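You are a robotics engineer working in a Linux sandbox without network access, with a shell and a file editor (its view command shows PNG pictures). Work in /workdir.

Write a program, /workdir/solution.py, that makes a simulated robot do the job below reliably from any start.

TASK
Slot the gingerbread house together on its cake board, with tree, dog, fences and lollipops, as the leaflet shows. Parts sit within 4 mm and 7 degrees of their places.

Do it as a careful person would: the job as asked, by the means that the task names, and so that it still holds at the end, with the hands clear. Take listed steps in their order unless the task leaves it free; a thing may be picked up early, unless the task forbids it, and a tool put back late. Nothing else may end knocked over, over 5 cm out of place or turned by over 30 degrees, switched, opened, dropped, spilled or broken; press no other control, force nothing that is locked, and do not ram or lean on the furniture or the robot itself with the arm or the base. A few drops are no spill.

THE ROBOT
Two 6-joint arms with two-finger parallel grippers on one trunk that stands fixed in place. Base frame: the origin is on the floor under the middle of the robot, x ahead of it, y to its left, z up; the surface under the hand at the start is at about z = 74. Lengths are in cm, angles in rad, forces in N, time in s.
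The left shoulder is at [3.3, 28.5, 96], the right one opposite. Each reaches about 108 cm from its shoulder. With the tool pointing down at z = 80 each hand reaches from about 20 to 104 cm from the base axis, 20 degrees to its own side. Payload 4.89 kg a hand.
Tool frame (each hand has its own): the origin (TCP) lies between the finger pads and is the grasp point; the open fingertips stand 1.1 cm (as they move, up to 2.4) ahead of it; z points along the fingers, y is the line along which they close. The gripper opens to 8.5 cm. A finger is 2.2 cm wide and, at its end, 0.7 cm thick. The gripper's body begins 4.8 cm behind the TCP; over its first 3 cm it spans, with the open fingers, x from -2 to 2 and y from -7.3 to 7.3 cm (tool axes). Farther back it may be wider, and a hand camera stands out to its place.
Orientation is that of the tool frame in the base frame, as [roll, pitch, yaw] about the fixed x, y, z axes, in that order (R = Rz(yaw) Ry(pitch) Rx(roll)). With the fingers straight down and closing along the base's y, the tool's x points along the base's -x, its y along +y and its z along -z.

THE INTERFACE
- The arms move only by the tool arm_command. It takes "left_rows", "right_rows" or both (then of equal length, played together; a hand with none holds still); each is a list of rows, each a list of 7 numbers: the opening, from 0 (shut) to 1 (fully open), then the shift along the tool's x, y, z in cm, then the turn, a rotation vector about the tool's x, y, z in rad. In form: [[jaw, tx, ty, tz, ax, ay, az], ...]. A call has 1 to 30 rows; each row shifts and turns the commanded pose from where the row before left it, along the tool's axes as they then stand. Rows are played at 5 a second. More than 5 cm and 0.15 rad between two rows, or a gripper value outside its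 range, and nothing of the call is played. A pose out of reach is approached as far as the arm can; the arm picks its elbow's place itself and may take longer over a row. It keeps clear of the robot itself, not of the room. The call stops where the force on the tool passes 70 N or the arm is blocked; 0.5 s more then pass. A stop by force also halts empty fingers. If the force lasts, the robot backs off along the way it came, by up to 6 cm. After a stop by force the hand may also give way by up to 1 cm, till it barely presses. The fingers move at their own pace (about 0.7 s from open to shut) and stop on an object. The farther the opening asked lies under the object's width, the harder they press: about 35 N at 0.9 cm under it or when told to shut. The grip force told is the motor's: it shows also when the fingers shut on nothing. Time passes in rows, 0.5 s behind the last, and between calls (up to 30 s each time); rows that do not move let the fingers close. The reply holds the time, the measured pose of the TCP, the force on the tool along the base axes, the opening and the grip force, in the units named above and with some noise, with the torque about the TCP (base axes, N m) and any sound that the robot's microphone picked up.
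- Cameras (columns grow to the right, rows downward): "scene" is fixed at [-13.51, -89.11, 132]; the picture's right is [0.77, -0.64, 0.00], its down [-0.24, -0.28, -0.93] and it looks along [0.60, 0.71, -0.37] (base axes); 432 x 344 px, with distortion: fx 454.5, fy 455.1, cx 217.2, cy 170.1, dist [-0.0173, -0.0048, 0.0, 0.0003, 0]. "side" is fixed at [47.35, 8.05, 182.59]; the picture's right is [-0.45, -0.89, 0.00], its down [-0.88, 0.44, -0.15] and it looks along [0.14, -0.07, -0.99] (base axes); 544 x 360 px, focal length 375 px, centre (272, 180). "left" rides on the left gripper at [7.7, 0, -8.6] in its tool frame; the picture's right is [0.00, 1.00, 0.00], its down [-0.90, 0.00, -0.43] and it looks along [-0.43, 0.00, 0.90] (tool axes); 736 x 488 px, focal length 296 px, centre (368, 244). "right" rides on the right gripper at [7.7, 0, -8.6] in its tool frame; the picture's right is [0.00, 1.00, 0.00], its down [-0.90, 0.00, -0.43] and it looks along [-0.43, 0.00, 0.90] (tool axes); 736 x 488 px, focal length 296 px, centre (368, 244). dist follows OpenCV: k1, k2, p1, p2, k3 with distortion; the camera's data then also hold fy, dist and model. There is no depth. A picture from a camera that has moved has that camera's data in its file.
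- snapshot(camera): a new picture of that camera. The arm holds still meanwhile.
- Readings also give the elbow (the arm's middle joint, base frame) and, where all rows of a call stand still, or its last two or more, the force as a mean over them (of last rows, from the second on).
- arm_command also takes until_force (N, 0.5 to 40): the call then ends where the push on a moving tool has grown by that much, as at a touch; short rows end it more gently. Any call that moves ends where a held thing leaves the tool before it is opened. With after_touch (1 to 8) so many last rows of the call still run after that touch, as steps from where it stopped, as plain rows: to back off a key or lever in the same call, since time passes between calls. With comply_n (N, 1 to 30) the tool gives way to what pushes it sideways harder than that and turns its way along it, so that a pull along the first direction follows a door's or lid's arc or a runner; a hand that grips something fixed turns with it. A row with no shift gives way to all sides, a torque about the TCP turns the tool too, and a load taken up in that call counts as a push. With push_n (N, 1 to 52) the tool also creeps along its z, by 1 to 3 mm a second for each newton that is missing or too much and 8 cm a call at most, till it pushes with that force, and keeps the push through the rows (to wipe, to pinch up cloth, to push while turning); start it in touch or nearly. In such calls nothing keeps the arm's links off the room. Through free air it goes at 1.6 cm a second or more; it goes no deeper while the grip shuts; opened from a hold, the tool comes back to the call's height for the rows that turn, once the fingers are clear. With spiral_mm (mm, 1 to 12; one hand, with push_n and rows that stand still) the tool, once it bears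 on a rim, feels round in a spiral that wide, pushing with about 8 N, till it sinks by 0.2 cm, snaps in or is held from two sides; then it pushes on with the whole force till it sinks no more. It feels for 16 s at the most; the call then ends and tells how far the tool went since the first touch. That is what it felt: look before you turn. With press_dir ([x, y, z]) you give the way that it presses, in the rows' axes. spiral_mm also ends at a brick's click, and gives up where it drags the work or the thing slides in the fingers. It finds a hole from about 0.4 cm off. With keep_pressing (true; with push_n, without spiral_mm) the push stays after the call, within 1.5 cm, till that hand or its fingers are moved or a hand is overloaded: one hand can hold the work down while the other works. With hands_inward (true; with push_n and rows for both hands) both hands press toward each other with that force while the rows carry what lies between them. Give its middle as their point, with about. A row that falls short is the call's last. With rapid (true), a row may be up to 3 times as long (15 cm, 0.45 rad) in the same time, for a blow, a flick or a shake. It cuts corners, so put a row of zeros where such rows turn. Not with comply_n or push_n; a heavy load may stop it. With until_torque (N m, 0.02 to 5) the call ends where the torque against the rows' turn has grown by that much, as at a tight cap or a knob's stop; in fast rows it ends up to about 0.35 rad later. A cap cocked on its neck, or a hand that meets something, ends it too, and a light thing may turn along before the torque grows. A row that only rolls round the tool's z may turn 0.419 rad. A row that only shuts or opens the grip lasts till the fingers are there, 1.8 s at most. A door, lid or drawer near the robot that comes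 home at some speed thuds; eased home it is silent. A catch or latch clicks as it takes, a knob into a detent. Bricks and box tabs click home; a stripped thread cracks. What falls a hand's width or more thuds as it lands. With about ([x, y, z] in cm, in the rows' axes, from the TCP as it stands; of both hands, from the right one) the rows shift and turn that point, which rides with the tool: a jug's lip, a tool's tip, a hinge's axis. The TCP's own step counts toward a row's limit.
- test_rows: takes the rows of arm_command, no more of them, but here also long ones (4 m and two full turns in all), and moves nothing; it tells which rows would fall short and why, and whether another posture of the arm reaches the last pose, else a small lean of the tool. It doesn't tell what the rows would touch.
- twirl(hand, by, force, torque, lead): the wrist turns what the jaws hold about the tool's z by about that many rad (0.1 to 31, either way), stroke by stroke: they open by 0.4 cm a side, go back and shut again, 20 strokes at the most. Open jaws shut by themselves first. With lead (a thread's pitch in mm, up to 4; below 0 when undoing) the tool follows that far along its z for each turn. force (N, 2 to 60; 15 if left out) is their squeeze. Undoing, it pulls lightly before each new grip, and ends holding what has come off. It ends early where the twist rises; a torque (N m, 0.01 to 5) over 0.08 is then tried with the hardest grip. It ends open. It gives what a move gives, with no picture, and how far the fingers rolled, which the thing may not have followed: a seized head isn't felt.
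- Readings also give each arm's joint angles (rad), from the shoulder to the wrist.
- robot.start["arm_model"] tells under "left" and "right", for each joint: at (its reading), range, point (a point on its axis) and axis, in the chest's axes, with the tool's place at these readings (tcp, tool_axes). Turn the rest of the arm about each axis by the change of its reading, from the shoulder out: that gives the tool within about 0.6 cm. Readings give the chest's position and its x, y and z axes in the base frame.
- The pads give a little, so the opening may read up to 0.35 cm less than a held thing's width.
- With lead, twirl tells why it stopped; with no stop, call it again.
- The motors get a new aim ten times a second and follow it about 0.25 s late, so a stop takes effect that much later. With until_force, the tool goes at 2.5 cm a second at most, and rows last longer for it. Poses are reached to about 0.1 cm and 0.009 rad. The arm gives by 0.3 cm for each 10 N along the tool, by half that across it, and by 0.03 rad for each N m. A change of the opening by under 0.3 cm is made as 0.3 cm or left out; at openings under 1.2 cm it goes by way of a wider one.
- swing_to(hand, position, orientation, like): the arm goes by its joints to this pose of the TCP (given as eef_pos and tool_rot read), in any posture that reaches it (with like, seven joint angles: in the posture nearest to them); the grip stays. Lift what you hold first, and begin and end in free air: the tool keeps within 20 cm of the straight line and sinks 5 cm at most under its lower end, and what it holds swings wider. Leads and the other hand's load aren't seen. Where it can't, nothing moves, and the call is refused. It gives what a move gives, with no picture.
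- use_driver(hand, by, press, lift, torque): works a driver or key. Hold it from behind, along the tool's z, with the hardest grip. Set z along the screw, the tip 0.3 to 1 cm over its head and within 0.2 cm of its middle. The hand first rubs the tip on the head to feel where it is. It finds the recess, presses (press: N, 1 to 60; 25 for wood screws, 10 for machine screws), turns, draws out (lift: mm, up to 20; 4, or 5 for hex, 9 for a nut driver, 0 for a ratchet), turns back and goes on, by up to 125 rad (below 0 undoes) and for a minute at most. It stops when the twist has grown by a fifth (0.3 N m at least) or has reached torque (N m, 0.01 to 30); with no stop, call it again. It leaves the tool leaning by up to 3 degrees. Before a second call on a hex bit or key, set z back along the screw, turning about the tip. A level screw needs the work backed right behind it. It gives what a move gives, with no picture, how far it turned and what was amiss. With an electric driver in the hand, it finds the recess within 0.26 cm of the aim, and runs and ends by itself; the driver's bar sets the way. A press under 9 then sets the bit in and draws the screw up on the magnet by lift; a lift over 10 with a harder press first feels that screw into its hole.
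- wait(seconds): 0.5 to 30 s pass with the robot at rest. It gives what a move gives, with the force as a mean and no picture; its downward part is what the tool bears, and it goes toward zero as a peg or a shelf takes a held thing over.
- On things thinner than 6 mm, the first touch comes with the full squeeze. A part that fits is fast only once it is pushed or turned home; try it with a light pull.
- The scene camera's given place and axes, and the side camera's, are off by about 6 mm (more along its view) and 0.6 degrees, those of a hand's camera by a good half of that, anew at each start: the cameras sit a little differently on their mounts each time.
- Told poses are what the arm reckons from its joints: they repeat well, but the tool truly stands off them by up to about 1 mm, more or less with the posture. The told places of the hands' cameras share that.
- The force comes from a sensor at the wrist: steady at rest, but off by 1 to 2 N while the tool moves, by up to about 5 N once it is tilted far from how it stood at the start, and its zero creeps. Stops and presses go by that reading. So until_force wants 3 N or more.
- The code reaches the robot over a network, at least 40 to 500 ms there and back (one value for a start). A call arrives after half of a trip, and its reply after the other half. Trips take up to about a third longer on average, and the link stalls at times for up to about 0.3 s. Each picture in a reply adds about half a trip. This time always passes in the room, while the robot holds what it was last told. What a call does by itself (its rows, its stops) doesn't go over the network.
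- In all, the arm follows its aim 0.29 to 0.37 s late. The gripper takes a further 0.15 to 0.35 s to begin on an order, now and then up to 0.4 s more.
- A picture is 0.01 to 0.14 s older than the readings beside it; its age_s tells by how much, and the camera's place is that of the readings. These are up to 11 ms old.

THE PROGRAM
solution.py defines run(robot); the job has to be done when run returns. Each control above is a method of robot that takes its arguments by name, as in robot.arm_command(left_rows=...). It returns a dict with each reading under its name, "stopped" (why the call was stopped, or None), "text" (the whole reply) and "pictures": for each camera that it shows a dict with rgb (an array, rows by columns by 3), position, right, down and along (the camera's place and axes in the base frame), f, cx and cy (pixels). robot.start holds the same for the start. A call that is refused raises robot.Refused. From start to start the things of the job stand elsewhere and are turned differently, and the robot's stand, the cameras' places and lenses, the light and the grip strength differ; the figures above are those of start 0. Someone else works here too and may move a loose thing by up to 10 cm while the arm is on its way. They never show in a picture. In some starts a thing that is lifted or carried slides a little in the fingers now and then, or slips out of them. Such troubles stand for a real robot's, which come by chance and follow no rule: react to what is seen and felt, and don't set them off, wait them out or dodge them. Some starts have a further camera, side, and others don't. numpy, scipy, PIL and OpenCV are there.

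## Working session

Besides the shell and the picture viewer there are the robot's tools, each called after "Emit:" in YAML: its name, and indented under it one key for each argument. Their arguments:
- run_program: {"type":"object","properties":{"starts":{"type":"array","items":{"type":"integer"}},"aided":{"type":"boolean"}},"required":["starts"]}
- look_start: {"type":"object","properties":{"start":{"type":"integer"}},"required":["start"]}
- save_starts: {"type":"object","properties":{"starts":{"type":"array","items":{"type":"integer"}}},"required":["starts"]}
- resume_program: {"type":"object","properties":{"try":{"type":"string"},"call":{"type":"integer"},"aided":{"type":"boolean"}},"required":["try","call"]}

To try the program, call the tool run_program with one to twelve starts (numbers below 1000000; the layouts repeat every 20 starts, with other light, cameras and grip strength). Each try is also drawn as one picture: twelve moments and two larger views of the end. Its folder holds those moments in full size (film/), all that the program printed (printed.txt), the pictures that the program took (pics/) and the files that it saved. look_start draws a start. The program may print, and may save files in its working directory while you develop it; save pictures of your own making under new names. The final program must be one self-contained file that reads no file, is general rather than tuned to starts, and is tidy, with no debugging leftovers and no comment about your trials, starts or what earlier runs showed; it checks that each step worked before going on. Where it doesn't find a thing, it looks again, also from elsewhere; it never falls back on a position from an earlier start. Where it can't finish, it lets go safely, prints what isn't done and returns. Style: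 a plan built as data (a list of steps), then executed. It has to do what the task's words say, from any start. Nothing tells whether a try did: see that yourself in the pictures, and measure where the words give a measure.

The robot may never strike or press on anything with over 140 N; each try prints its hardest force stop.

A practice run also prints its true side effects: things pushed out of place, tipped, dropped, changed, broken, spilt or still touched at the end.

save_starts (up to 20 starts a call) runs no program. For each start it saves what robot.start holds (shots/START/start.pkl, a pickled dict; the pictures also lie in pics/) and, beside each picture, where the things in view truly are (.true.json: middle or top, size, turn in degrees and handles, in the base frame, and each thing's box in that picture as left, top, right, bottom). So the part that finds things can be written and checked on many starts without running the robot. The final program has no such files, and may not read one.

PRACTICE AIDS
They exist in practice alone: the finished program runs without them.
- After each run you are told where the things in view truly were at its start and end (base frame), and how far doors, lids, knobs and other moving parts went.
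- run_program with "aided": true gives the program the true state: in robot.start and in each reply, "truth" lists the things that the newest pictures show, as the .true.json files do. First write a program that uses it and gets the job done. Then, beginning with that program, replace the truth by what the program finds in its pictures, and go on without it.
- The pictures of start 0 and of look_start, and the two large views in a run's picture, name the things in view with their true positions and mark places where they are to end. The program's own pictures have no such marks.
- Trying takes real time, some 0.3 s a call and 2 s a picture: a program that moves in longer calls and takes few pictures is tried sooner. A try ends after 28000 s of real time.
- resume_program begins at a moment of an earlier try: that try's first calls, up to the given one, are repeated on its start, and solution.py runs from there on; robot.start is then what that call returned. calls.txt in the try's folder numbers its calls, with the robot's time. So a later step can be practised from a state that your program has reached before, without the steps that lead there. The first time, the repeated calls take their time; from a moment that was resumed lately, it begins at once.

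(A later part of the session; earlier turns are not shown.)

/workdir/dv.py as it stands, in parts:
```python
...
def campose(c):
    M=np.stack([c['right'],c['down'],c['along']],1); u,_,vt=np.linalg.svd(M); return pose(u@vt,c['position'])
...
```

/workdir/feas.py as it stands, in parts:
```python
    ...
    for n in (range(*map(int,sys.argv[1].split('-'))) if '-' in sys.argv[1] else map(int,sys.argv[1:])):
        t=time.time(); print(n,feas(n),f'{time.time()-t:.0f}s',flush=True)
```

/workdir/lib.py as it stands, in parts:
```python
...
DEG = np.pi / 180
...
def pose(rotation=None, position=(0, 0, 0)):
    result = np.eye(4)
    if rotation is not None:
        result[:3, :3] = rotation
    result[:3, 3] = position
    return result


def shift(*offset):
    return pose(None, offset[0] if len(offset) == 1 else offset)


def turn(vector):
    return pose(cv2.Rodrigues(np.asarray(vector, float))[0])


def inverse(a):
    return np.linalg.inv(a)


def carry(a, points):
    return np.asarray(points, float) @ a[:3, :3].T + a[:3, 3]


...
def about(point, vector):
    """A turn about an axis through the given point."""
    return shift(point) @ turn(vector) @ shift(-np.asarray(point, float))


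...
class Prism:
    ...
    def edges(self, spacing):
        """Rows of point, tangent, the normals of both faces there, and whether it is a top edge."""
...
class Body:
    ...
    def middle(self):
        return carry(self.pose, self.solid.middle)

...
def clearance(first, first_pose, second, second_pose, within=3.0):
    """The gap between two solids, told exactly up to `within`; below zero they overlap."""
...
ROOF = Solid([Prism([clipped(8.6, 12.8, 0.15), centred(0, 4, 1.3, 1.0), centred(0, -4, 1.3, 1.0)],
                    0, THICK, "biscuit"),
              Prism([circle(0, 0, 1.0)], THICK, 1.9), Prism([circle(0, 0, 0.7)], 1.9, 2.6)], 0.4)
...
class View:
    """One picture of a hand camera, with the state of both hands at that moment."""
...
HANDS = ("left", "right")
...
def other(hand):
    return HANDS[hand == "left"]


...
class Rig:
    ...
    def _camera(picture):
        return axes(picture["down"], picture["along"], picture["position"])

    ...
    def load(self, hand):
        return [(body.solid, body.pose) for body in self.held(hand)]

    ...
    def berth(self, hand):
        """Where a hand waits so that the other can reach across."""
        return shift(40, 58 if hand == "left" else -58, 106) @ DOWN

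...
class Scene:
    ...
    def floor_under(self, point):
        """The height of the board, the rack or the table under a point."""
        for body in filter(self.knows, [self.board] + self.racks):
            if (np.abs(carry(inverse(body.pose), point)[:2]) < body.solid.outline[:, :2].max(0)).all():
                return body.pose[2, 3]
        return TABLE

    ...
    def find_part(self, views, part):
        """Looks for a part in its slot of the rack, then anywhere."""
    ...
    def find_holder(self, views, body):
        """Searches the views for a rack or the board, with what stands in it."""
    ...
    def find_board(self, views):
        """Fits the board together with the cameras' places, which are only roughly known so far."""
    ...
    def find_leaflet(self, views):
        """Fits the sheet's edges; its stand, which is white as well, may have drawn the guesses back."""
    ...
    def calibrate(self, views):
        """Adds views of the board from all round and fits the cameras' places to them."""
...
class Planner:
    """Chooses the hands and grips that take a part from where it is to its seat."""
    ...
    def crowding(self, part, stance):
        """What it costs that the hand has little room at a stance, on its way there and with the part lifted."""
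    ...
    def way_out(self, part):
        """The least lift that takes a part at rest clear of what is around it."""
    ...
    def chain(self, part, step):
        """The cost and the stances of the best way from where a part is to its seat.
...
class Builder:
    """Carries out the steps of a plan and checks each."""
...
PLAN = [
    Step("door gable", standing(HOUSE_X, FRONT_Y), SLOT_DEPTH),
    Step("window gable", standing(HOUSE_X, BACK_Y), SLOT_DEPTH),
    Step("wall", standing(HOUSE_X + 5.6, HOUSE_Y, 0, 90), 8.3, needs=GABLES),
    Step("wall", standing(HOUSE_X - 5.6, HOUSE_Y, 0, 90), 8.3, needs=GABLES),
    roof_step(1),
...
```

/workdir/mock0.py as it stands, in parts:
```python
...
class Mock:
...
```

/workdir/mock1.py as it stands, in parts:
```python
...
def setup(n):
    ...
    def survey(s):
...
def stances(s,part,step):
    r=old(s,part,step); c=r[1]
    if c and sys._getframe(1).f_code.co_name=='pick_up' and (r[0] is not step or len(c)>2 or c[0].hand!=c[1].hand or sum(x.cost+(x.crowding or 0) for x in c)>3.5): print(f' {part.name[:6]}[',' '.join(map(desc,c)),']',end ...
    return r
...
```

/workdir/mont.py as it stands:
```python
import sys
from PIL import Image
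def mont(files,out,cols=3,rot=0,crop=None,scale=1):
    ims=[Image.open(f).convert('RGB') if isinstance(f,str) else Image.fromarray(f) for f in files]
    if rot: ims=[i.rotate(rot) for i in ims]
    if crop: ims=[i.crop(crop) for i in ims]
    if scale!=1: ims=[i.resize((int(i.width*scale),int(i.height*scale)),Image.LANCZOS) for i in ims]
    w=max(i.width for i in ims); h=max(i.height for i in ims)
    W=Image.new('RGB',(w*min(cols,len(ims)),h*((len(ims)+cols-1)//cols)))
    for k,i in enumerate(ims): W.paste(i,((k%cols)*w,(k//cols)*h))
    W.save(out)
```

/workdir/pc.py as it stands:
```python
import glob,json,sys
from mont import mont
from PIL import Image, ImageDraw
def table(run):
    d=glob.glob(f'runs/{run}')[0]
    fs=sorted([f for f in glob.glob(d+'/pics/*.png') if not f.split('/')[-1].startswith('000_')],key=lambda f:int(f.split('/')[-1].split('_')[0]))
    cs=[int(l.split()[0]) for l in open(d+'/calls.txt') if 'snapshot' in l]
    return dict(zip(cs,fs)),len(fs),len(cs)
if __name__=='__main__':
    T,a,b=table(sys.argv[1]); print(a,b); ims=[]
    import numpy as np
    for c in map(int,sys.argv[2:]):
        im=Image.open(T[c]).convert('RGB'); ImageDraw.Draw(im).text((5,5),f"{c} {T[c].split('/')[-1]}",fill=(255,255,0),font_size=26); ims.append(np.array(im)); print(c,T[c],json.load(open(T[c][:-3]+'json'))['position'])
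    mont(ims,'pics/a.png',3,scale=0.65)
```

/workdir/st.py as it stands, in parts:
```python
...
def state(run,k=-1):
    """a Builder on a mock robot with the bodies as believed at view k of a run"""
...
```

```bash
cd /workdir && cp solution_043.py solution.py && cat src/c_vision.py
```

```text
# --------------------------------------------------------------- pictures

# For each tone, boxes of hue (degrees), saturation and brightness as a multiple of the table's.
WHITE = ((-99, 399), (-1, 0.11), (0.85, 9))
TONES = {
    "biscuit": [((14, 31), (0.15, 2), (0.1, 9))],
    "wood": [((31, 64), (0.27, 0.64), (0.35, 9))],
    "fir": [((76, 140), (0.30, 2), (0.1, 1.6))],
    "white": [WHITE],
    "red": [((-30, 13), (0.22, 2), (0.2, 9))],
    "yellow": [((41, 66), (0.36, 2), (0.5, 9)), ((38, 66), (0.58, 2), (0.1, 9))],
    "stem": [((-99, 399), (-1, 0.11), (0.7, 9)), ((15, 80), (-1, 0.22), (0.7, 9)), ((175, 260), (-1, 0.25), (0.6, 9))],
    "mint": [WHITE, ((-30, 16), (0.05, 2), (0.3, 9))],
    "paper": [((-99, 399), (-1, 0.10), (0.6, 9)), ((0, 80), (-1, 0.16), (0.8, 9))],
    "table": [((92, 155), (0.11, 0.29), (0.25, 1.7))],
}
SOFTNESS = np.float32([2.5, 0.035, 0.15])
TABLE_COLOUR = np.float32([0.866, 1.07, 0.882])
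CONTRASTS = np.float32([[1, 0, 0.12], [-1, -0.7, 0.22], [0, 0.7, 0.06]])
GAMMA = 2.2


def shades(colours):
    """Hue, saturation and brightness of balanced colours."""
    result = cv2.cvtColor(np.float32(colours).reshape(1, -1, 3), cv2.COLOR_RGB2HSV).reshape(colours.shape)
    result[..., 0] = (result[..., 0] + 60) % 360 - 60
    return result


def likeness(shade, tone):
    """How well shades match a tone, from 0 to 1."""
    within = [(np.minimum(shade - low, high - shade) / SOFTNESS).min(-1)
              for low, high in np.float32(TONES[tone]).transpose(0, 2, 1)]
    return np.clip(0.5 + np.max(within, 0) / 2, 0, 1)


@dataclass(eq=False)
class Mount:
    """Where a camera sits in its tool frame, by how much that may be off, and its colour gains."""
    pose: np.ndarray
    margin: float = 0.9
    gains: np.ndarray = None

    def balance(self, pictures):
        """Sets the gains so that the green table in these pictures gets its own colour."""
        colours = np.vstack([np.float32(rgb[::4, ::4]).reshape(-1, 3) for rgb in pictures])
        hue, saturation, brightness = shades(colours).T
        green = (np.abs(hue - 125) < 45) & (np.abs(saturation - 0.2) < 0.1) & (brightness > 60)
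        self.gains = TABLE_COLOUR / (np.median(colours[green], 0) if green.any() else 130 * TABLE_COLOUR)


class View:
    """One picture of a hand camera, with the state of both hands at that moment."""

    def __init__(self, hand, picture, tools, openings, mount):
        self.hand, self.tools, self.openings, self.mount = hand, tools, openings, mount
        self.focal, self.centre = picture["f"], np.array([picture["cx"], picture["cy"]]) - 0.5
        self.rgb = np.asarray(picture["rgb"])
        self.size = np.array(self.rgb.shape[1::-1])
        self.error = np.eye(4)

    def light(self):
        """The picture in linear light, balanced and a little smoothed."""
        return cv2.GaussianBlur(np.float32((self.rgb + 1.0) * self.mount.gains) ** GAMMA, (0, 0), 0.6)

    def shade(self):
        return shades(self.light ** (1 / GAMMA))

    @property
    def camera(self):
        return self.tools[self.hand] @ self.error @ self.mount.pose

    def where(self, body):
        """The body's pose in the base frame when the picture was taken."""
        if body.hand is None:
            return body.pose
        tool = self.tools[body.hand] @ (self.error if body.hand == self.hand else np.eye(4))
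        return tool * (1, body.squash, 1, 1) @ body.pose

    def pixels(self, seen):
        """Pixels of points that are given in the camera's frame."""
        return seen[..., :2] / np.maximum(seen[..., 2:], 1e-3) * self.focal + self.centre

    def project(self, points):
        return self.pixels(carry(inverse(self.camera), points))

    def rays(self, pixels):
        flat = (np.asarray(pixels, float) - self.centre) / self.focal
        return np.concatenate([flat, np.ones_like(flat[..., :1])], -1) @ self.camera[:3, :3].T

    def framed(self, pixels, border=3):
        return ((pixels > border) & (pixels < self.size - 1 - border)).all(-1)

    def grippers(self):
        return [Body(gripper(self.openings[hand], self.mount.margin if hand == self.hand else 0.25), np.eye(4),
                     hand=hand) for hand in self.tools]

    def cast(self, rays, bodies):
        """For each ray from the camera, its run to the first body that it meets and the tone there."""
        run, tones = np.full(len(rays), np.inf), np.full(len(rays), "table", "U8")
        directions = unit(rays)
        for body in bodies:
            into = inverse(self.where(body))
            eye, local = carry(into, self.camera[:3, 3]), rays @ into[:3, :3].T
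            ahead = body.solid.middle - eye
            beside = ahead @ ahead - np.maximum(directions @ into[:3, :3].T @ ahead, 0) ** 2
            near = np.flatnonzero(beside < body.solid.radius ** 2 + 0.5)
            for prism in body.solid.prisms if len(near) else ():
                hits = prism.first_hit(eye, local[near])
                closer = hits < run[near]
                run[near[closer]], tones[near[closer]] = hits[closer], prism.tone or ""
        return run, tones


def sample(image, pixels, border=cv2.BORDER_REPLICATE):
    return cv2.remap(image, pixels.astype(np.float32), None, cv2.INTER_LINEAR, borderMode=border)


def visible_edges(view, body, others):
    """Indices of the body's edge points that the view should show against another tone."""
    solid = body.solid
    into_camera = inverse(view.camera) @ view.where(body)
    points, first, second = solid.edges[:, :3], solid.edges[:, 6:9], solid.edges[:, 9:12]
    to_eye = unit(inverse(into_camera)[:3, 3] - points)
    a, b = (first * to_eye).sum(1), (second * to_eye).sum(1)
    crease = solid.edges[:, 12] > 0
    seen = carry(into_camera, points)
    index = np.flatnonzero(np.where(crease, a > 0.15, (a > 0) != (b > 0)) & (seen[:, 2] > 2)
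                           & view.framed(view.pixels(seen), 5))
    if not len(index):
        return index
    blockers = [other for other in others if other is not body] + view.grippers()
    pixels, normals, lengths = edge_pixels(view, body, index)
    depth = seen[index, 2]
    lifted = carry(view.where(body), points[index] + 0.04 * (first[index] + second[index]))
    own_run, _ = view.cast(lifted - view.camera[:3, 3], [body])
    run, tones = view.cast(view.rays(np.vstack([pixels - 2 * normals, pixels + 2.5 * normals])), blockers)
    behind_run, behind = view.cast(view.rays(pixels + 2.5 * normals), [body])
    (inner_run, outer_run), outer = run.reshape(2, -1), tones[len(index):]
    outer = np.where(behind_run < outer_run, behind, outer)
    clear = (own_run > 1) & (np.minimum(inner_run, outer_run) > depth - 0.25) & (lengths > 0.25)
    return index[clear & (crease[index] | (outer != solid.tones[index]))]


def edge_pixels(view, body, index):
    """Pixels of edge points, the outward normals there and how much the edges are foreshortened."""
    edges = body.solid.edges[index]
    into_camera = inverse(view.camera) @ view.where(body)
    seen = carry(into_camera, edges[:, :3])
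    pixels = view.pixels(seen)
    along = view.pixels(carry(into_camera, edges[:, :3] + 0.01 * edges[:, 3:6])) - pixels
    outward = edges[:, 9:12] + edges[:, 6:9] * (edges[:, 12:] == 0)
    out = view.pixels(carry(into_camera, edges[:, :3] + 0.01 * outward)) - pixels
    normals = unit(along[:, ::-1] * (1, -1))
    normals *= np.where((normals * out).sum(1) < 0, -1, 1)[:, None]
    return pixels, normals, np.linalg.norm(along, axis=1) * seen[:, 2] / (0.01 * view.focal)


def find_edges(view, pixels, normals, tones, creases, reach):
    """Searches along the normals for where each tone ends.  Returns the offsets and their strengths."""
    offsets = np.arange(-reach - 3, reach + 3.01, 0.5)
    light = sample(view.light, pixels[:, None] + offsets[:, None] * normals[:, None])
    colours = light ** (1 / GAMMA)
    inner = shades((colours[:, :-12] + 2 * colours[:, 2:-10]) / 3)
    outer = shades((colours[:, 12:] + 2 * colours[:, 10:-2]) / 3)
    change = np.log((colours[:, 3:-9] + 0.03) / (colours[:, 9:-3] + 0.03)) @ CONTRASTS
    strength = np.linalg.norm(change, axis=2)
    score = np.tanh(strength / 0.25)
    for tone in np.unique(tones):
        rows = tones == tone
        darker = np.clip(np.log(inner[rows, :, 2] / outer[rows, :, 2]) / 0.25, 0, 1)
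        score[rows] *= likeness(inner[rows], tone)
        if tone != "stem":
            score[rows] *= np.maximum(1 - likeness(outer[rows], tone), darker * creases[rows, None])
    best = np.argmax(score * (1 + 0.3 * strength.clip(0, 1)) * (1 - 0.4 * (offsets[6:-6] / reach) ** 2), 1)
    rows = np.arange(len(pixels))
    centre = best + 6
    direction = light[rows, centre - 4] - light[rows, centre + 4]
    window = light[rows[:, None], centre[:, None] + np.arange(-6, 7)]
    profile = (window * direction[:, None]).sum(2)
    slope = np.maximum(profile[:, :-2] - profile[:, 2:], 0)
    peak = np.argmax(slope[:, 2:-2], 1) + 2
    slope = np.maximum(slope - 0.4 * slope[rows, peak][:, None], 0) * (np.abs(np.arange(11) - peak[:, None]) <= 3)
    middle = (slope * (np.arange(11) - 5)).sum(1) / np.maximum(slope.sum(1), 1e-9)
    return offsets[centre] + middle / 2, score[rows, best]


def creep(first, second, body):
    """By how many pixels the outline of a held body has moved between two views of its own hand."""
    index = visible_edges(first, body, [])
    index = index[body.solid.tones[index] == body.solid.shown[0].tone]
    if len(index) < 10:
        return 0.0
    pixels, normals, _ = edge_pixels(first, body, index)
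    (before, clear), (after, still) = (find_edges(view, pixels, normals, body.solid.tones[index],
                                                  np.zeros(len(index), bool), 6) for view in (first, second))
    return np.percentile(np.where(still > 0.2, np.abs(after - before), 6)[clear >= np.median(clear)], 60)


@dataclass
class Match:
    """How many of a body's edge points should show, and how many of them were found in place."""
    expected: int = 0
    found: int = 0

    @property
    def share(self):
        return self.found / max(self.expected, 1)


def fit(views, free, others=(), reaches=(8, 4, 2), loose_views=None, mounts=None):
    """Moves bodies until their edges lie on those in the pictures.

    `free` maps each body to the doubt of its pose, `loose_views` does so for the
    hands' poses in the views and `mounts` for the cameras in the hands.  Returns
    a Match for each body.
    """
    unknowns = ([(body, "pose", weights) for body, weights in free.items()]
                + [(view, "error", weights) for view, weights in (loose_views or {}).items()]
                + [(mount, "pose", weights) for mount, weights in (mounts or {}).items()])
    columns = {id(owner): slice(6 * k, 6 * k + 6) for k, (owner, _, _) in enumerate(unknowns)}
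    first = [getattr(owner, name) for owner, name, _ in unknowns]
    prior = block_diag(*[weights for _, _, weights in unknowns])
    bodies = list(free) + [body for body in others if body not in free]
    matches = {}
    for reach in reaches:
        found = []
        matches = {body: Match() for body in free}
        for view, body in itertools.product(views, free):
            index = visible_edges(view, body, bodies)
            if len(index):
                pixels, normals, _ = edge_pixels(view, body, index)
                offsets, scores = find_edges(view, pixels, normals, body.solid.tones[index],
                                             body.solid.edges[index, 12] > 0, reach)
                good = scores > 0.2
                matches[body].expected += len(index)
                found.append((view, body, body.solid.edges[index[good], :3],
                              (pixels + offsets[:, None] * normals)[good], normals[good], scores[good]))
        for scale in (reach, reach / 2, max(reach / 4, 0.5), max(reach / 4, 0.5)):
            matrix = prior.copy()
            vector = -prior @ np.concatenate([to_step(inverse(start) @ getattr(owner, name))
                                              for start, (owner, name, _) in zip(first, unknowns)])
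            for match in matches.values():
                match.found = 0
            for view, body, points, targets, normals, scores in found:
                residuals, jacobian = _linearise(view, body, points, targets, normals, columns, len(prior))
                weights = scores / (1 + (residuals / scale) ** 2) ** 2
                matrix += jacobian.T @ (jacobian * weights[:, None])
                vector -= jacobian.T @ (residuals * weights)
                matches[body].found += int((np.abs(residuals) < 1.2).sum())
            step = np.linalg.solve(matrix, vector)
            for owner, name, _ in unknowns:
                setattr(owner, name, getattr(owner, name) @ from_step(step[columns[id(owner)]]))
    return matches


def _linearise(view, body, points, targets, normals, columns, count):
    into_camera = inverse(view.camera) @ view.where(body)
    seen = carry(into_camera, points)
    residuals = ((view.pixels(seen) - targets) * normals).sum(1)
    slope = np.c_[normals, -(normals * seen[:, :2]).sum(1) / seen[:, 2]] * view.focal / seen[:, 2:]
    jacobian = np.zeros((len(points), count))

    def enter(owner, frame, sign):
        if id(owner) in columns:
            local = slope @ frame[:3, :3]
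            jacobian[:, columns[id(owner)]] = sign * np.c_[local, np.cross(carry(inverse(frame), seen), local)]

    enter(body, into_camera, 1)
    enter(view.mount, np.eye(4), -1)
    if body.hand != view.hand:
        enter(view, inverse(view.mount.pose), -1)
    return residuals, jacobian


class Clues:
    """What a view shows of some tones beyond what the known bodies and the table account for."""
    STEP = 4

    def __init__(self, view, known, tones):
        self.view, self.into = view, inverse(view.camera)
        columns, rows = view.size // self.STEP
        grid = np.stack(np.meshgrid(np.arange(columns), np.arange(rows)), -1).reshape(-1, 2)
        run, expected = view.cast(view.rays((grid + 0.5) * self.STEP - 0.5), list(known) + view.grippers())
        self.depth = np.float32(np.minimum(run, 999).reshape(rows, columns))
        shade = cv2.resize(view.shade, None, fx=0.5, fy=0.5, interpolation=cv2.INTER_NEAREST_EXACT)

        def region(tone, growth=1):
            mask = cv2.dilate(np.uint8(expected == tone).reshape(rows, columns), np.ones((growth, growth)))
            return cv2.resize(mask, shade.shape[1::-1], interpolation=cv2.INTER_NEAREST)

        def showing(tone):
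            striped = cv2.dilate(likeness(shade, "red"), np.ones((9, 9))) if tone == "mint" else 1
            return likeness(shade, tone) * striped

        usual = sum(region(tone) * likeness(shade, tone) for tone in np.unique(expected) if tone)
        self.maps = {tone: np.float32((showing(tone) - usual) * (1 - (region(tone, 3) | region("", 3))))
                     for tone in tones}

    def at(self, points, tone):
        """For rows of points, from 1 where the tone shows to -1 where the view passes through, and if in sight."""
        seen = carry(self.into, points)
        pixels = self.view.pixels(seen)
        depth = sample(self.depth, (pixels + 0.5) / self.STEP - 0.5)
        in_sight = (depth > seen[..., 2] - 1) & self.view.framed(pixels, 0)
        return sample(self.maps[tone], (pixels - 1) / 2) * in_sight, in_sight


def evidence(clues, points, tone):
    """What the views that have these points in sight say of the tone there, on the whole."""
    values, sights = np.sum([clue.at(points, tone) for clue in clues], 0)
    return values / (sights + 2)


def support(clues, solid, poses):
    """The area that the solid accounts for in a mean view that has it in sight, at each of these poses."""
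    total, views = np.zeros((2, len(poses)))
    for prism, clue in itertools.product(solid.shown, clues):
        points = prism.filling @ poses[:, :3, :3].transpose(0, 2, 1) + poses[:, None, :3, 3]
        directions = np.einsum("ni,nij->nj", unit(points[:, 0] - clue.view.camera[:3, 3]), poses[:, :3, :3])
        values, sights = clue.at(points, prism.tone)
        total += prism.seen_area(directions) * values.mean(1)
        views += sights.mean(1) / len(solid.shown)
    return total / (views + 2)


def arranged(solid, rotations, middles):
    """Poses with these rotations that have the solid's middle at these points, or clear of the table."""
    poses = rotations.copy()
    poses[:, :3, 3] = middles - poses[:, :3, :3] @ solid.middle
    poses[:, 2, 3] = np.maximum(poses[:, 2, 3], TABLE - (poses[:, 2, :3] @ solid.skin.T).min(1))
    return poses


def polish(clues, solid, start, spread):
    """Searches about a pose, so far along and about the base's axes, for the one with the most support."""
    random, best, area = np.random.default_rng(0), start, 0
    for scale in (1, 1, 0.6, 0.4, 0.25, 0.15):
        steps = random.normal(size=(120, 6)) * spread * scale
        steps[0] = 0
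        poses = arranged(solid, turns(steps[:, 3:]) @ best, carry(best, solid.middle) + steps[:, :3])
        areas = support(clues, solid, poses)
        best, area = poses[areas.argmax()], areas.max()
    return area, best


YAWS = turns(np.arange(36)[:, None] * 10 * DEG * Z)
ANY_TURN = np.concatenate([YAWS @ turn(angle * DEG * axis) for angle, axis in ((0, X), (90, X), (-90, X), (90, Y))]
                          + [turns(Rotation.random(1200, 0).as_rotvec())])
CELL = 0.6
GRID = np.stack(np.meshgrid(np.arange(20, 135, CELL), np.arange(-70, 70, CELL), [TABLE], indexing="ij"), -1)[:, :, 0]


def table_outline(views):
    """The corners of the table's top, as far as the views show it."""
    bare = [sample(likeness(view.shade, "table"), view.project(GRID), cv2.BORDER_CONSTANT) > 0.6 for view in views]
    _, labels, sizes, _ = cv2.connectedComponentsWithStats(cv2.erode(np.uint8(np.any(bare, 0)), np.ones((3, 3))))
    large = 1 + np.flatnonzero(sizes[1:, cv2.CC_STAT_AREA] > 400)
    return cv2.convexHull(np.float32(GRID[np.isin(labels, large), :2])) if len(large) else None


def search(clues, solid, table, level=False):
    """The likeliest poses of a solid over the table, best first; a level one stands upright on the table."""
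    prism, random = solid.shown[0], np.random.default_rng(0)
    heights = [prism.filling[:, 2].mean() - solid.skin[:, 2].min()] if level else [0.6, 1.6, 2.8, 4.2, 6, 9, 13]
    size = np.sqrt(prism.seen_area(np.eye(3)).max())
    top = cv2.fillConvexPoly(np.zeros(GRID.shape[:2]), np.int32((table - GRID[0, 0, :2])[..., ::-1] / CELL), 1)
    votes = np.array([cv2.GaussianBlur(evidence(clues, GRID + height * Z, prism.tone).clip(0, 1) * top,
                                       (0, 0), size / CELL / 3) for height in heights])
    rotations = np.tile(YAWS, (20, 1, 1)) if level else ANY_TURN
    reach = 0.1 * size + 0.3
    spread = np.array((reach, reach, 0, 0, 0, 0.08) if level else (reach, reach, 0.5, 0.12, 0.12, 0.12))
    found = []
    while len(found) < 12 and votes.max() > 0.03:
        layer, row, column = np.unravel_index(votes.argmax(), votes.shape)
        votes[:, np.linalg.norm(GRID - GRID[row, column], axis=2) < 0.8 * size + 1] = 0
        middles = (GRID[row, column] + heights[layer] * Z
                   + rotations[:, :3, :3] @ (solid.middle - prism.filling.mean(0))
                   + level * random.normal(size=(len(rotations), 3)) * spread[:3])
        poses = arranged(solid, rotations, middles * (1, 1, not level))
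        found += [polish(clues, solid, poses[index], spread) for index in np.argsort(-support(clues, solid, poses))[:4]]
    found.sort(key=lambda item: -item[0])
    return [place for area, place in found[:12] if area > 0.4 * abs(found[0][0])]
```

```bash
cd /workdir && cat mock0.py | head -60; cat dv.py | head -50; sed -n 150,286p src/a_geometry.py
```

```text
import pickle,glob,json,copy,sys
from lib import *
def truth_of(s):
    T={}
    for f in sorted(glob.glob(f'/workdir/shots/{s}/pics/*.true.json')):
        j=json.load(open(f))
        for t in (j if isinstance(j,list) else j['things']): T.setdefault((t['name'],tuple(t['centre'])),t)
    return list(T.values())
def rpy(R): return [np.arctan2(R[2,1],R[2,2]),-np.arcsin(np.clip(R[2,0],-1,1)),np.arctan2(R[1,0],R[0,0])]
class Mock:
    class Refused(Exception): pass
    def __init__(s,n):
        s.start=pickle.load(open(f'/workdir/shots/{n}/start.pkl','rb')); s.start['truth']=truth_of(n)
        s.r={k:v for k,v in s.start.items() if k not in('pictures','arm_model')}
        s.T={h:from_reading(s.r[h+'_eef_pos'],s.r[h+'_tool_rot']) for h in HANDS}
        s.M={h:inverse(s.T[h])@Rig._camera(s.start['pictures'][h]) for h in HANDS}; s.calls=0; s.pics=0
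    def reading(s,stopped=None):
        for h in HANDS: s.r[h+'_eef_pos']=list(s.T[h][:3,3]); s.r[h+'_tool_rot']=rpy(s.T[h])
        s.r['stopped']=stopped; return dict(s.r)
    def arm_command(s,left_rows=(),right_rows=(),**o):
        s.calls+=1
        for h,rows in(('left',left_rows),('right',right_rows)):
            assert len(rows)<=30
            for w in rows:
                assert 0<=w[0]<=1 and np.linalg.norm(w[1:4])<=5 and np.linalg.norm(w[4:])<=.15
                s.T[h]=s.T[h]@from_step(np.array(w[1:])); s.r[h+'_grip_width']=w[0]*8.5; s.r['time']+=.2
        return s.reading()
    def snapshot(s,camera):
        s.pics+=1; p=dict(s.start['pictures'][camera]); C=s.T[camera]@s.M[camera]
        p.update(position=C[:3,3],right=C[:3,0],down=C[:3,1],along=C[:3,2]); return {'pictures':{camera:p}}
import pickle,time,glob,json
from lib import *
from mont import mont
from base import rpy2R
np.set_printoptions(precision=3,suppress=True,linewidth=170)
def campose(c):
    M=np.stack([c['right'],c['down'],c['along']],1); u,_,vt=np.linalg.svd(M); return pose(u@vt,c['position'])
def old_views(path,mounts=None):
    L=pickle.load(open(path,'rb')); V=[]; mounts=mounts or {}
    for l in L:
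        h=l['cam']; tools={k:pose(rpy2R(l['last'][k+'_tool_rot']),l['last'][k+'_eef_pos']) for k in('left','right')}
        l['m']=inverse(tools[h])@campose(l['pic'])
        if h not in mounts: mounts[h]=Mount(l['m']); mounts[h].nom=l['m']
        tools[h]=campose(l['pic'])@inverse(mounts[h].nom)
        v=View(h,l['pic'],tools,{k:l['last'][k+'_grip_width'] for k in tools},mounts[h]); v.tag=l['tag']; v.truth=l['truth']; v.m=l['m']; V.append(v)
    for h in mounts: mounts[h].balance([v.rgb for v in V if v.hand==h][:5])
    return V,mounts
def draw(view,bodies,others=(),scale=2,reach=2,crop=None,grip=False):
    im=cv2.resize(view.rgb.astype(np.uint8),None,fx=scale,fy=scale,interpolation=cv2.INTER_CUBIC)
    allb=list(bodies)+[o for o in others if o not in bodies]; P=[]
    for b in bodies:
        idx=visible_edges(view,b,allb)
        if not len(idx): continue
        px,n,_=edge_pixels(view,b,idx); off,sc=find_edges(view,px,n,b.solid.tones[idx],b.solid.edges[idx,12]>0,reach); P.append(px)
        for p,o,s in zip(px,off,sc):
            c=(0,255,0) if s>.2 and abs(o)<.6 else (255,255,0) if s>.2 and abs(o)<1.2 else (255,0,255)
            cv2.circle(im,tuple(int(x) for x in ((p+.5)*scale-.5)*16),int(16*max(1,scale/3)),c,-1,cv2.LINE_AA,4)
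    if grip:
        for h in view.tools:
            for p in view.project(carry(view.where(Body(None,np.eye(4),hand=h)),gripper(view.openings[h]).outline)):
                if view.framed(p): cv2.circle(im,tuple(int(x) for x in (p+.5)*scale),1,(0,255,255),-1)
    if crop=='auto' and P:
        P=np.vstack(P); a=np.maximum(P.min(0)-15,0)*scale; b=(P.max(0)+15)*scale; im=im[int(a[1]):int(b[1]),int(a[0]):int(b[0])]
    elif crop and crop!='auto': im=im[int(crop[1]*scale):int(crop[3]*scale),int(crop[0]*scale):int(crop[2]*scale)]
    return np.ascontiguousarray(im)
def side_residuals(views,body,others=(),reach=3):
    """median offset in cm of each outline side"""
    out={}
    for v in views:
        idx=visible_edges(v,body,[body]+list(others))
        if not len(idx): continue
        px,n,_=edge_pixels(v,body,idx); off,sc=find_edges(v,px,n,body.solid.tones[idx],body.solid.edges[idx,12]>0,reach)
        E=body.solid.edges[idx]; W=v.where(body)
        gain=((v.project(carry(W,E[:,:3]+.01*E[:,9:12]))-px)*n).sum(1)/.01
        for e,o,s,g in zip(E,off,sc,gain):
            if s>.3 and g>4: out.setdefault((tuple(e[9:12].round(2)),round(float(e[:3]@e[9:12]),2)),[]).append((o/g,*e[:3]))
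    return out
def rect(view,T,ur,vr,s,ax=(0,1)):
    from dev import grid
    u=np.arange(ur[0],ur[1],1/s); v=np.arange(vr[1],vr[0],-1/s)
            area = np.sum(ring[:, 0] * np.roll(ring[:, 1], -1) - ring[:, 1] * np.roll(ring[:, 0], -1))
            self.rings.append(ring if (area > 0) == (index == 0) else ring[::-1])
        self.starts = np.vstack(self.rings)
        self.sides = np.vstack([np.roll(ring, -1, 0) - ring for ring in self.rings])
        self.least = np.r_[self.starts.min(0), low]
        self.most = np.r_[self.starts.max(0), high]

    def moved(self, offset):
        u, v, w = offset @ self.basis
        return Prism([ring + (u, v) for ring in self.rings], self.low + w, self.high + w, self.tone, self.basis)

    def _inside(self, points):
        u, v = points[:, :1] - self.starts[:, 0], points[:, 1:2] - self.starts[:, 1]
        du, dv = self.sides.T
        straddles = (v >= 0) != (v >= dv)
        return (straddles & ((u * dv - v * du) * dv < 0)).sum(1) % 2 == 1

    def distance(self, points, within):
        """Signed distance of the points; beyond `within` it is only a lower bound."""
        local = points @ self.basis
        result = np.linalg.norm(np.maximum(np.maximum(self.least - local, local - self.most), 0), axis=1)
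        near = np.flatnonzero(result < within)
        if len(near):
            local = local[near]
            offsets = local[:, None, :2] - self.starts
            share = np.clip((offsets * self.sides).sum(2) / (self.sides ** 2).sum(1), 0, 1)
            across = np.sqrt(((offsets - share[..., None] * self.sides) ** 2).sum(2).min(1))
            across[self._inside(local)] *= -1
            along = np.maximum(self.low - local[:, 2], local[:, 2] - self.high)
            result[near] = (np.hypot(np.maximum(across, 0), np.maximum(along, 0))
                            + np.minimum(np.maximum(across, along), 0))
        return result

    def first_hit(self, origin, rays):
        """How many of its own lengths each ray runs before it meets the prism."""
        origin, rays = origin @ self.basis, rays @ self.basis
        rays = np.where(np.abs(rays) < 1e-9, 1e-9, rays)
        a, b = (self.least - 1e-4 - origin) / rays, (self.most + 1e-4 - origin) / rays
        enter, leave = np.maximum(np.minimum(a, b).max(1), 0), np.maximum(a, b).min(1)
        result = np.full(len(rays), np.inf)
        near = np.flatnonzero(enter < leave)
        if len(near):
            rays, enter, leave = rays[near], enter[near], leave[near]
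            offsets = self.starts - origin[:2]
            cross = rays[:, :1] * self.sides[:, 1] - rays[:, 1:2] * self.sides[:, 0]
            cross = np.where(np.abs(cross) < 1e-12, 1e-12, cross)
            run = (offsets[:, 0] * self.sides[:, 1] - offsets[:, 1] * self.sides[:, 0]) / cross
            share = (offsets[:, 0] * rays[:, 1:2] - offsets[:, 1] * rays[:, :1]) / cross
            meets = (share >= 0) & (share <= 1) & (run >= enter[:, None]) & (run <= leave[:, None])
            result[near] = np.where(self._inside(origin + rays * enter[:, None]), enter,
                                    np.where(meets, run, np.inf).min(1))
        return result

    def edges(self, spacing):
        """Rows of point, tangent, the normals of both faces there, and whether it is a top edge."""
        rows = []
        for ring in self.rings:
            sides = np.c_[np.roll(ring, -1, 0) - ring, np.zeros(len(ring))]
            normals = unit(np.cross(sides, Z))
            for corner, side, normal, before in zip(ring, sides, normals, np.roll(normals, 1, 0)):
                count = max(1, round(np.linalg.norm(side) / spacing))
                for share in (np.arange(count) + 0.5) / count:
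                    for level, cap in ((self.low, -Z), (self.high, Z)):
                        rows.append(np.r_[np.r_[corner, level] + share * side, unit(side), cap, normal,
                                          self.creases and cap[2] > 0])
                if np.cross(before, normal)[2] > 0:
                    count = max(3, round((self.high - self.low) / spacing))
                    for share in (np.arange(count) + 1) / (count + 1):
                        rows.append(np.r_[corner, self.low + share * (self.high - self.low), Z, before, normal, 0])
        rows = np.array(rows)
        rows[:, :12] = (rows[:, :12].reshape(-1, 3) @ self.basis.T).reshape(-1, 12)
        return rows

    def filling(self):
        """Points spread through the prism, or over its top if that has creases."""
        points = np.random.default_rng(0).uniform(self.least, self.most, (400, 3))
        points[:, 2] = self.high if self.creases else points[:, 2]
        return points[self._inside(points)][:150 if self.creases else 70] @ self.basis.T

    def seen_area(self, directions):
        """About how large the prism looks along these unit vectors."""
        face = abs(np.sum(self.starts[:, 0] * self.sides[:, 1] - self.starts[:, 1] * self.sides[:, 0])) / 2
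        side = 0 if self.creases else np.sqrt(face) * (self.high - self.low)
        cosine = np.abs(directions @ self.basis[:, 2]).clip(0, 1)
        return face * cosine + side * np.sqrt(1 - cosine ** 2)


class Solid:
    """A union of prisms.  Those with a tone are looked for in pictures."""

    def __init__(self, prisms, spacing=0.35):
        self.prisms = prisms
        self.shown = [prism for prism in prisms if prism.tone]
        parts = [prism.edges(spacing) for prism in prisms]
        rows = np.vstack(parts)
        tones = np.concatenate([[prism.tone or ""] * len(part) for prism, part in zip(prisms, parts)])
        self.outline = rows[:, :3]
        self.middle = (self.outline.min(0) + self.outline.max(0)) / 2
        self.radius = np.linalg.norm(self.outline - self.middle, axis=1).max()
        self.edges, self.tones = rows[tones != ""], tones[tones != ""]
        _, spread = np.unique(np.floor(self.outline / 0.6), axis=0, return_index=True)
        self.skin = self.outline[spread]

    def distance(self, points, within=3.0):
        return np.min([prism.distance(points, within) for prism in self.prisms], 0)


@dataclass(eq=False)
class Body:
    """A solid somewhere: in the base frame, or in the tool frame of the hand that holds it.

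    Between the fingers a soft thing is squashed to a share of its size.
    """
    solid: Solid
    pose: np.ndarray
    name: str = ""
    hand: str = None
    squash: float = field(default=1.0, kw_only=True)

    @property
    def middle(self):
        return carry(self.pose, self.solid.middle)

    def level_doubt(self, *sizes):
        """The doubt along and about the base's axes, at the body's middle."""
        return doubt(sizes, inverse(self.pose) @ shift(self.middle))


def clearance(first, first_pose, second, second_pose, within=3.0):
    """The gap between two solids, told exactly up to `within`; below zero they overlap."""
    relative = inverse(second_pose) @ first_pose
    apart = np.linalg.norm(carry(relative, first.middle) - second.middle) - first.radius - second.radius
    if apart > within:
        return within
    return min(within, second.distance(carry(relative, first.skin), within).min(),
               first.distance(carry(inverse(relative), second.skin), within).min())
```

```bash
cd /workdir && rm -f pics/a.png && cat > t60.py <<'E'
import glob,json,pickle,numpy as np
from PIL import Image
from mont import mont
from lib import *
ims=[]
for d in sorted(glob.glob('runs/04[01]_start*')+glob.glob('runs/03[89]_start*')):
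    try: L=pickle.load(open(d+'/log.pkl','rb'))
    except Exception: continue
    fs=sorted([f for f in glob.glob(d+'/pics/*.png') if not f.split('/')[-1].startswith('000_')],key=lambda f:int(f.split('/')[-1].split('_')[0]))
    L=[l for l in L if l['call']>0]
    if len(fs)!=len(L): continue
    for name in (13,14):
        for l,f in zip(L,fs):
            b=[b for b in l['bodies'] if b[0]==name and b[4] and b[3] is None]
            if not b: continue
            s=carry(inverse(l['tools'][l['hand']]@l['mount'])@b[0][2],(0,0,1.6))
            if 0<s[2]<22 and abs(s[0]/s[2])<.5 and abs(s[1]/s[2])<.4:
                u,v=s[:2]/s[2]*l['f']+(368,244); ims.append(np.array(Image.open(f).convert('RGB').crop((u-45,v-45,u+45,v+45)))); break
print(len(ims)); mont(ims,'pics/a.png',14)
E
python3 t60.py
```

```text
50
```

View /workdir/pics/a.png

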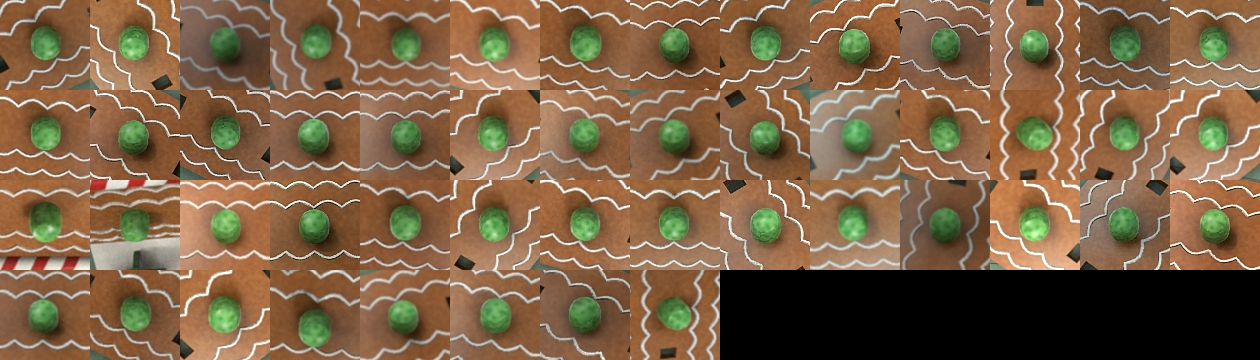

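```bash
cd /workdir && cat > un.py <<'E'
"""views and calibration of an unaided run, from its pictures"""
import os,json,glob,pickle
from PIL import Image
from mock0 import *
from pc import table
from dv import campose,draw
from mont import mont
np.set_printoptions(precision=2,suppress=True,linewidth=170)
def pic(f):
    j=json.load(open(f[:-3]+'json')); C=campose(j); j.update(right=C[:3,0],down=C[:3,1],along=C[:3,2]); j['rgb']=np.array(Image.open(f).convert('RGB')); return j
def load(run):
    d=glob.glob(f'runs/{run}')[0]; robot=Mock(int(d.split('start')[1])%20); T,_,_=table(run)
    b=Builder(robot,PLAN); rig,sc=b.rig,b.scene
    def view(c):
        f=T[c]; h='left' if 'left' in f else 'right'; p=pic(f); tool=rig._camera(p)@inverse(rig.nominal[h])
        return View(h,p,{h:tool,other(h):rig.berth(other(h))},dict.fromkeys(HANDS,8.5),rig.mounts[h])
    cache=d+'/state.pkl'; allb=[sc.board,sc.leaflet]+sc.racks+sc.parts
    if not os.path.exists(cache):
        cs=sorted(T); V=[view(c) for c in cs[:8]]; assert sc.find_board(V); sc.find_leaflet(V)
        more=iter([[view(c) for c in cs[8:13]],[view(c) for c in cs[13:18]]]); sc.looks_at=lambda *a:next(more); rig.park=lambda h:1
        sc.calibrate(V); del sc.looks_at, rig.park
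        for r in sc.racks: sc.find_holder(V,r)
        for p in sc.parts: sc.find_part(V,p)
        pickle.dump(dict(m={h:(m.pose,m.margin,m.gains) for h,m in rig.mounts.items()},table=sc.table,poses=[x.pose for x in allb]),open(cache,'wb'))
    S=pickle.load(open(cache,'rb')); sc.table=S['table']
    for h,m in S['m'].items(): rig.mounts[h].pose,rig.mounts[h].margin,rig.mounts[h].gains=m
    for x,p in zip(allb,S['poses']): x.pose=p
    rig.bodies=[x for x in allb if x.pose is not None]
    return b,view,T
def s89():
    b,view,T=load('043_start89'); sc=b.scene
    roofs=sorted([p for p in sc.parts if 'roof' in p.name],key=lambda p:p.pose[1,3])
    for st,p in zip(PLAN[:5],sc.parts[:4]+roofs[:1]): p.pose=sc.board.pose@st.seat; p.step=st; p.packed=False
    return b,view,T,roofs[1]
if __name__=='__main__':
    b,view,T,roof=s89(); sc=b.scene
    for x in b.rig.bodies: print(x.name,x.middle)
    for cs in ([409,412,414,417],):
        V=[view(c) for c in cs]; print(sc.find_part(V,roof),roof.middle,roof.pose[:3,:3].T)
    print([c for c in T if 400<c<640])
E
OMP_NUM_THREADS=1 python3 un.py
```

```text
cake board [59.36 -0.15 75.41]
leaflet [97.84  0.34 87.39]
garden rack [ 67.88 -29.41  74.96]
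house rack [67.82 26.59 74.97]
door gable [58.3  -6.18 81.81]
window gable [66.3  -5.99 81.81]
wall [ 62.43 -11.69  80.11]
wall [62.17 -0.49 80.11]
forked tree half [ 72.51 -26.31  78.66]
pointed tree half [ 71.1  -34.04  79.16]
dog [ 67.91 -29.24  77.81]
fence [ 64.67 -24.83  76.71]
fence [ 63.16 -32.48  76.7 ]
roof panel [ 62.4  -10.44  86.95]
roof panel [46.21 39.44 75.29]
red lollipop [ 49.36 -25.18  74.5 ]
yellow lollipop [ 76.26 -14.77  74.49]
peppermint stick [39.7  -4.78 74.71]
True [61.91  9.07 77.9 ] [[ 0.    0.9  -0.43]
 [ 1.   -0.    0.  ]
 [-0.   -0.43 -0.9 ]]
[401, 409, 412, 414, 417, 419, 421, 423, 425, 427, 429, 431, 433, 435, 437, 439, 441, 443, 445, 447, 449, 451, 453, 455, 457, 459, 461, 464, 467, 472, 482, 485, 486, 492, 494, 495, 511, 512, 517, 519, 522, 538, 541, 542, 549, 552, 553, 570, 571, 576, 578, 581, 592, 595, 596, 602, 604, 605, 623, 624, 629, 631, 636]
```

```bash
cd /workdir && cat > t61.py <<'E'
import sys
from mock1 import *
Planner.course=old
def real(n,upto):
    robot=setup(n); b=Builder(robot,PLAN); b.scene.survey(); b.strength=dict.fromkeys(HANDS,30)
    for st in PLAN[:upto]:
        p=[p for p in b.scene.parts if p.name==st.part and not p.step][0]; p.pose=b.scene.board.pose@st.seat; p.step=st; p.packed=False
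    return b
def upside(b,roof,R):
    while True:
        c=b.scene.board.pose[:3,3]; pt=np.array([c[0]+R.uniform(-22,14),c[1]+R.uniform(-35,35),0]); yaw=R.uniform(0,360)
        P=shift(pt)@turn(yaw*DEG*Z)@turn(25.5*DEG*Y)@turn(np.pi*X)
        o=carry(P,ROOF.outline); P=shift((b.scene.floor_under(pt)-carry(P,ROOF.prisms[0].edges(.4)[:,:3])[:,2].min())*Z)@P
        if len({b.scene.floor_under(q) for q in o[o[:,2]<o[:,2].min()+.5]})==1 and o[:,0].min()>38 and all(clearance(ROOF,P,x.solid,x.pose)>-0.25 for x in b.rig.bodies if x is not roof): return P,yaw
if __name__=='__main__':
  for n in map(int,sys.argv[1:]):
    R=np.random.default_rng(n); k=4+n%2; b=real(n,k); roof=[p for p in b.scene.parts if 'roof' in p.name and not p.step][0]
    for _ in range(6):
        t=time.time(); roof.pose,yaw=upside(b,roof,R); out=[]
        for flip in (0,1):
            if flip: roof.pose=about(carry(roof.pose,1.6*Z),np.pi*Z)@roof.pose
            S=b.planner.stances(roof.kind.grips,[roof.pose],b.planner.way_out(roof)); _,c=b.planner.chain(roof,PLAN[k])
            out.append(f"{len(S)}/{sum(b.planner.crowding(roof,s)<np.inf for s in S)} "+(' '.join(map(desc,c)) if c else 'NONE'))
        print(n,roof.middle.round(),round(yaw),' | '.join(out),f'{time.time()-t:.0f}s',flush=True)
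E
OMP_NUM_THREADS=1 python3 t61.py 9 0 2 7 10
```

```text
9 [69. 29. 77.] 255 4/4 l/64:6.0+0.0 r/23:1.3+0.0 | 4/4 l/64:6.7+0.0 r/23:1.3+0.0 4s
9 [59.  6. 78.] 96 7/0 NONE | 5/5 l/64:6.7+0.0 r/23:1.3+0.0 4s
9 [59.  9. 78.] 116 6/0 NONE | 4/4 r/64:6.4+0.0 l/23:1.4+0.0 4s
9 [46. 19. 75.] 186 8/0 NONE | 0/0 NONE 4s
9 [57.  9. 78.] 85 4/0 NONE | 6/6 l/64:6.6+0.0 r/23:1.3+0.0 4s
9 [48. 21. 75.] 171 8/0 NONE | 4/0 NONE 3s
0 [52.  5. 78.] 10 0/0 NONE | 6/1 r/68:7.0+0.6 l/23:1.3+0.0 2s
0 [58. 38. 75.] 336 3/1 l/68:7.9+0.5 r/10:4.1+0.0 | 6/0 NONE 2s
0 [ 55. -15.  75.] 162 6/0 NONE | 2/2 l/68:7.9+0.5 r/10:4.1+0.0 2s
0 [57. 27. 75.] 256 6/4 l/64:6.0+0.0 r/10:4.1+0.0 | 4/0 NONE 2s
0 [53.  5. 78.] 348 2/2 r/68:7.9+0.0 l/23:1.3+0.0 | 4/2 r/68:7.4+0.0 l/23:1.3+0.0 3s
0 [62. -7. 75.] 87 5/0 NONE | 7/0 NONE 2s
2 [56.  0. 75.] 293 2/0 NONE | 6/2 l/68:7.4+0.5 r/35:1.3+0.0 3s
2 [ 54. -18.  75.] 99 4/2 r/64:6.3+0.0 l/23:1.3+0.0 | 4/2 r/64:6.3+0.0 l/23:1.3+0.0 4s
2 [61. -9. 75.] 125 4/0 NONE | 6/0 NONE 3s
2 [77. 14. 78.] 249 2/2 l/64:6.3+0.0 r/23:1.3+0.0 | 4/0 NONE 3s
2 [ 51. -18.  75.] 253 9/4 r/68:7.0+0.5 l/23:1.3+0.0 | 5/3 r/64:6.7+0.0 l/23:1.3+0.0 4s
2 [54. -8. 75.] 217 4/0 NONE | 3/3 l/64:6.7+0.0 r/23:1.3+0.0 3s
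7 [53. 30. 75.] 287 4/4 l/64:6.5+0.0 r/16:2.3+0.0 | 10/6 r/64:6.6+0.0 l/23:1.4+0.0 4s
7 [63.  3. 75.] 182 2/0 NONE | 0/0 NONE 4s
7 [58. 14. 75.] 16 2/0 NONE | 4/0 NONE 4s
7 [56.  8. 75.] 168 4/0 NONE | 2/2 r/68:7.9+0.5 l/35:1.3+0.0 4s
7 [72. 32. 75.] 230 4/0 NONE | 4/0 NONE 4s
7 [68. 41. 75.] 212 2/0 NONE | 2/0 NONE 4s
10 [52. 31. 75.] 81 4/2 l/64:6.5+0.0 l/55:5.6+0.0 | 6/4 l/64:5.9+0.0 l/55:5.5+0.0 1s
10 [ 66. -10.  78.] 102 4/2 r/64:6.8+0.0 r/55:5.8+0.0 | 4/0 NONE 3s
10 [ 53. -15.  75.] 138 6/6 r/64:5.9+0.0 r/55:5.8+0.0 | 3/3 r/64:6.7+0.0 r/55:5.8+0.0 2s
10 [71. 28. 75.] 279 4/4 l/64:6.6+0.4 l/55:5.5+0.0 | 4/0 NONE 3s
10 [ 60. -22.  75.] 165 4/0 NONE | 2/2 l/68:7.9+0.5 r/23:1.8+0.0 3s
10 [56. 28. 75.] 25 2/0 NONE | 6/4 l/64:5.9+0.6 l/55:5.5+0.0 3s
```

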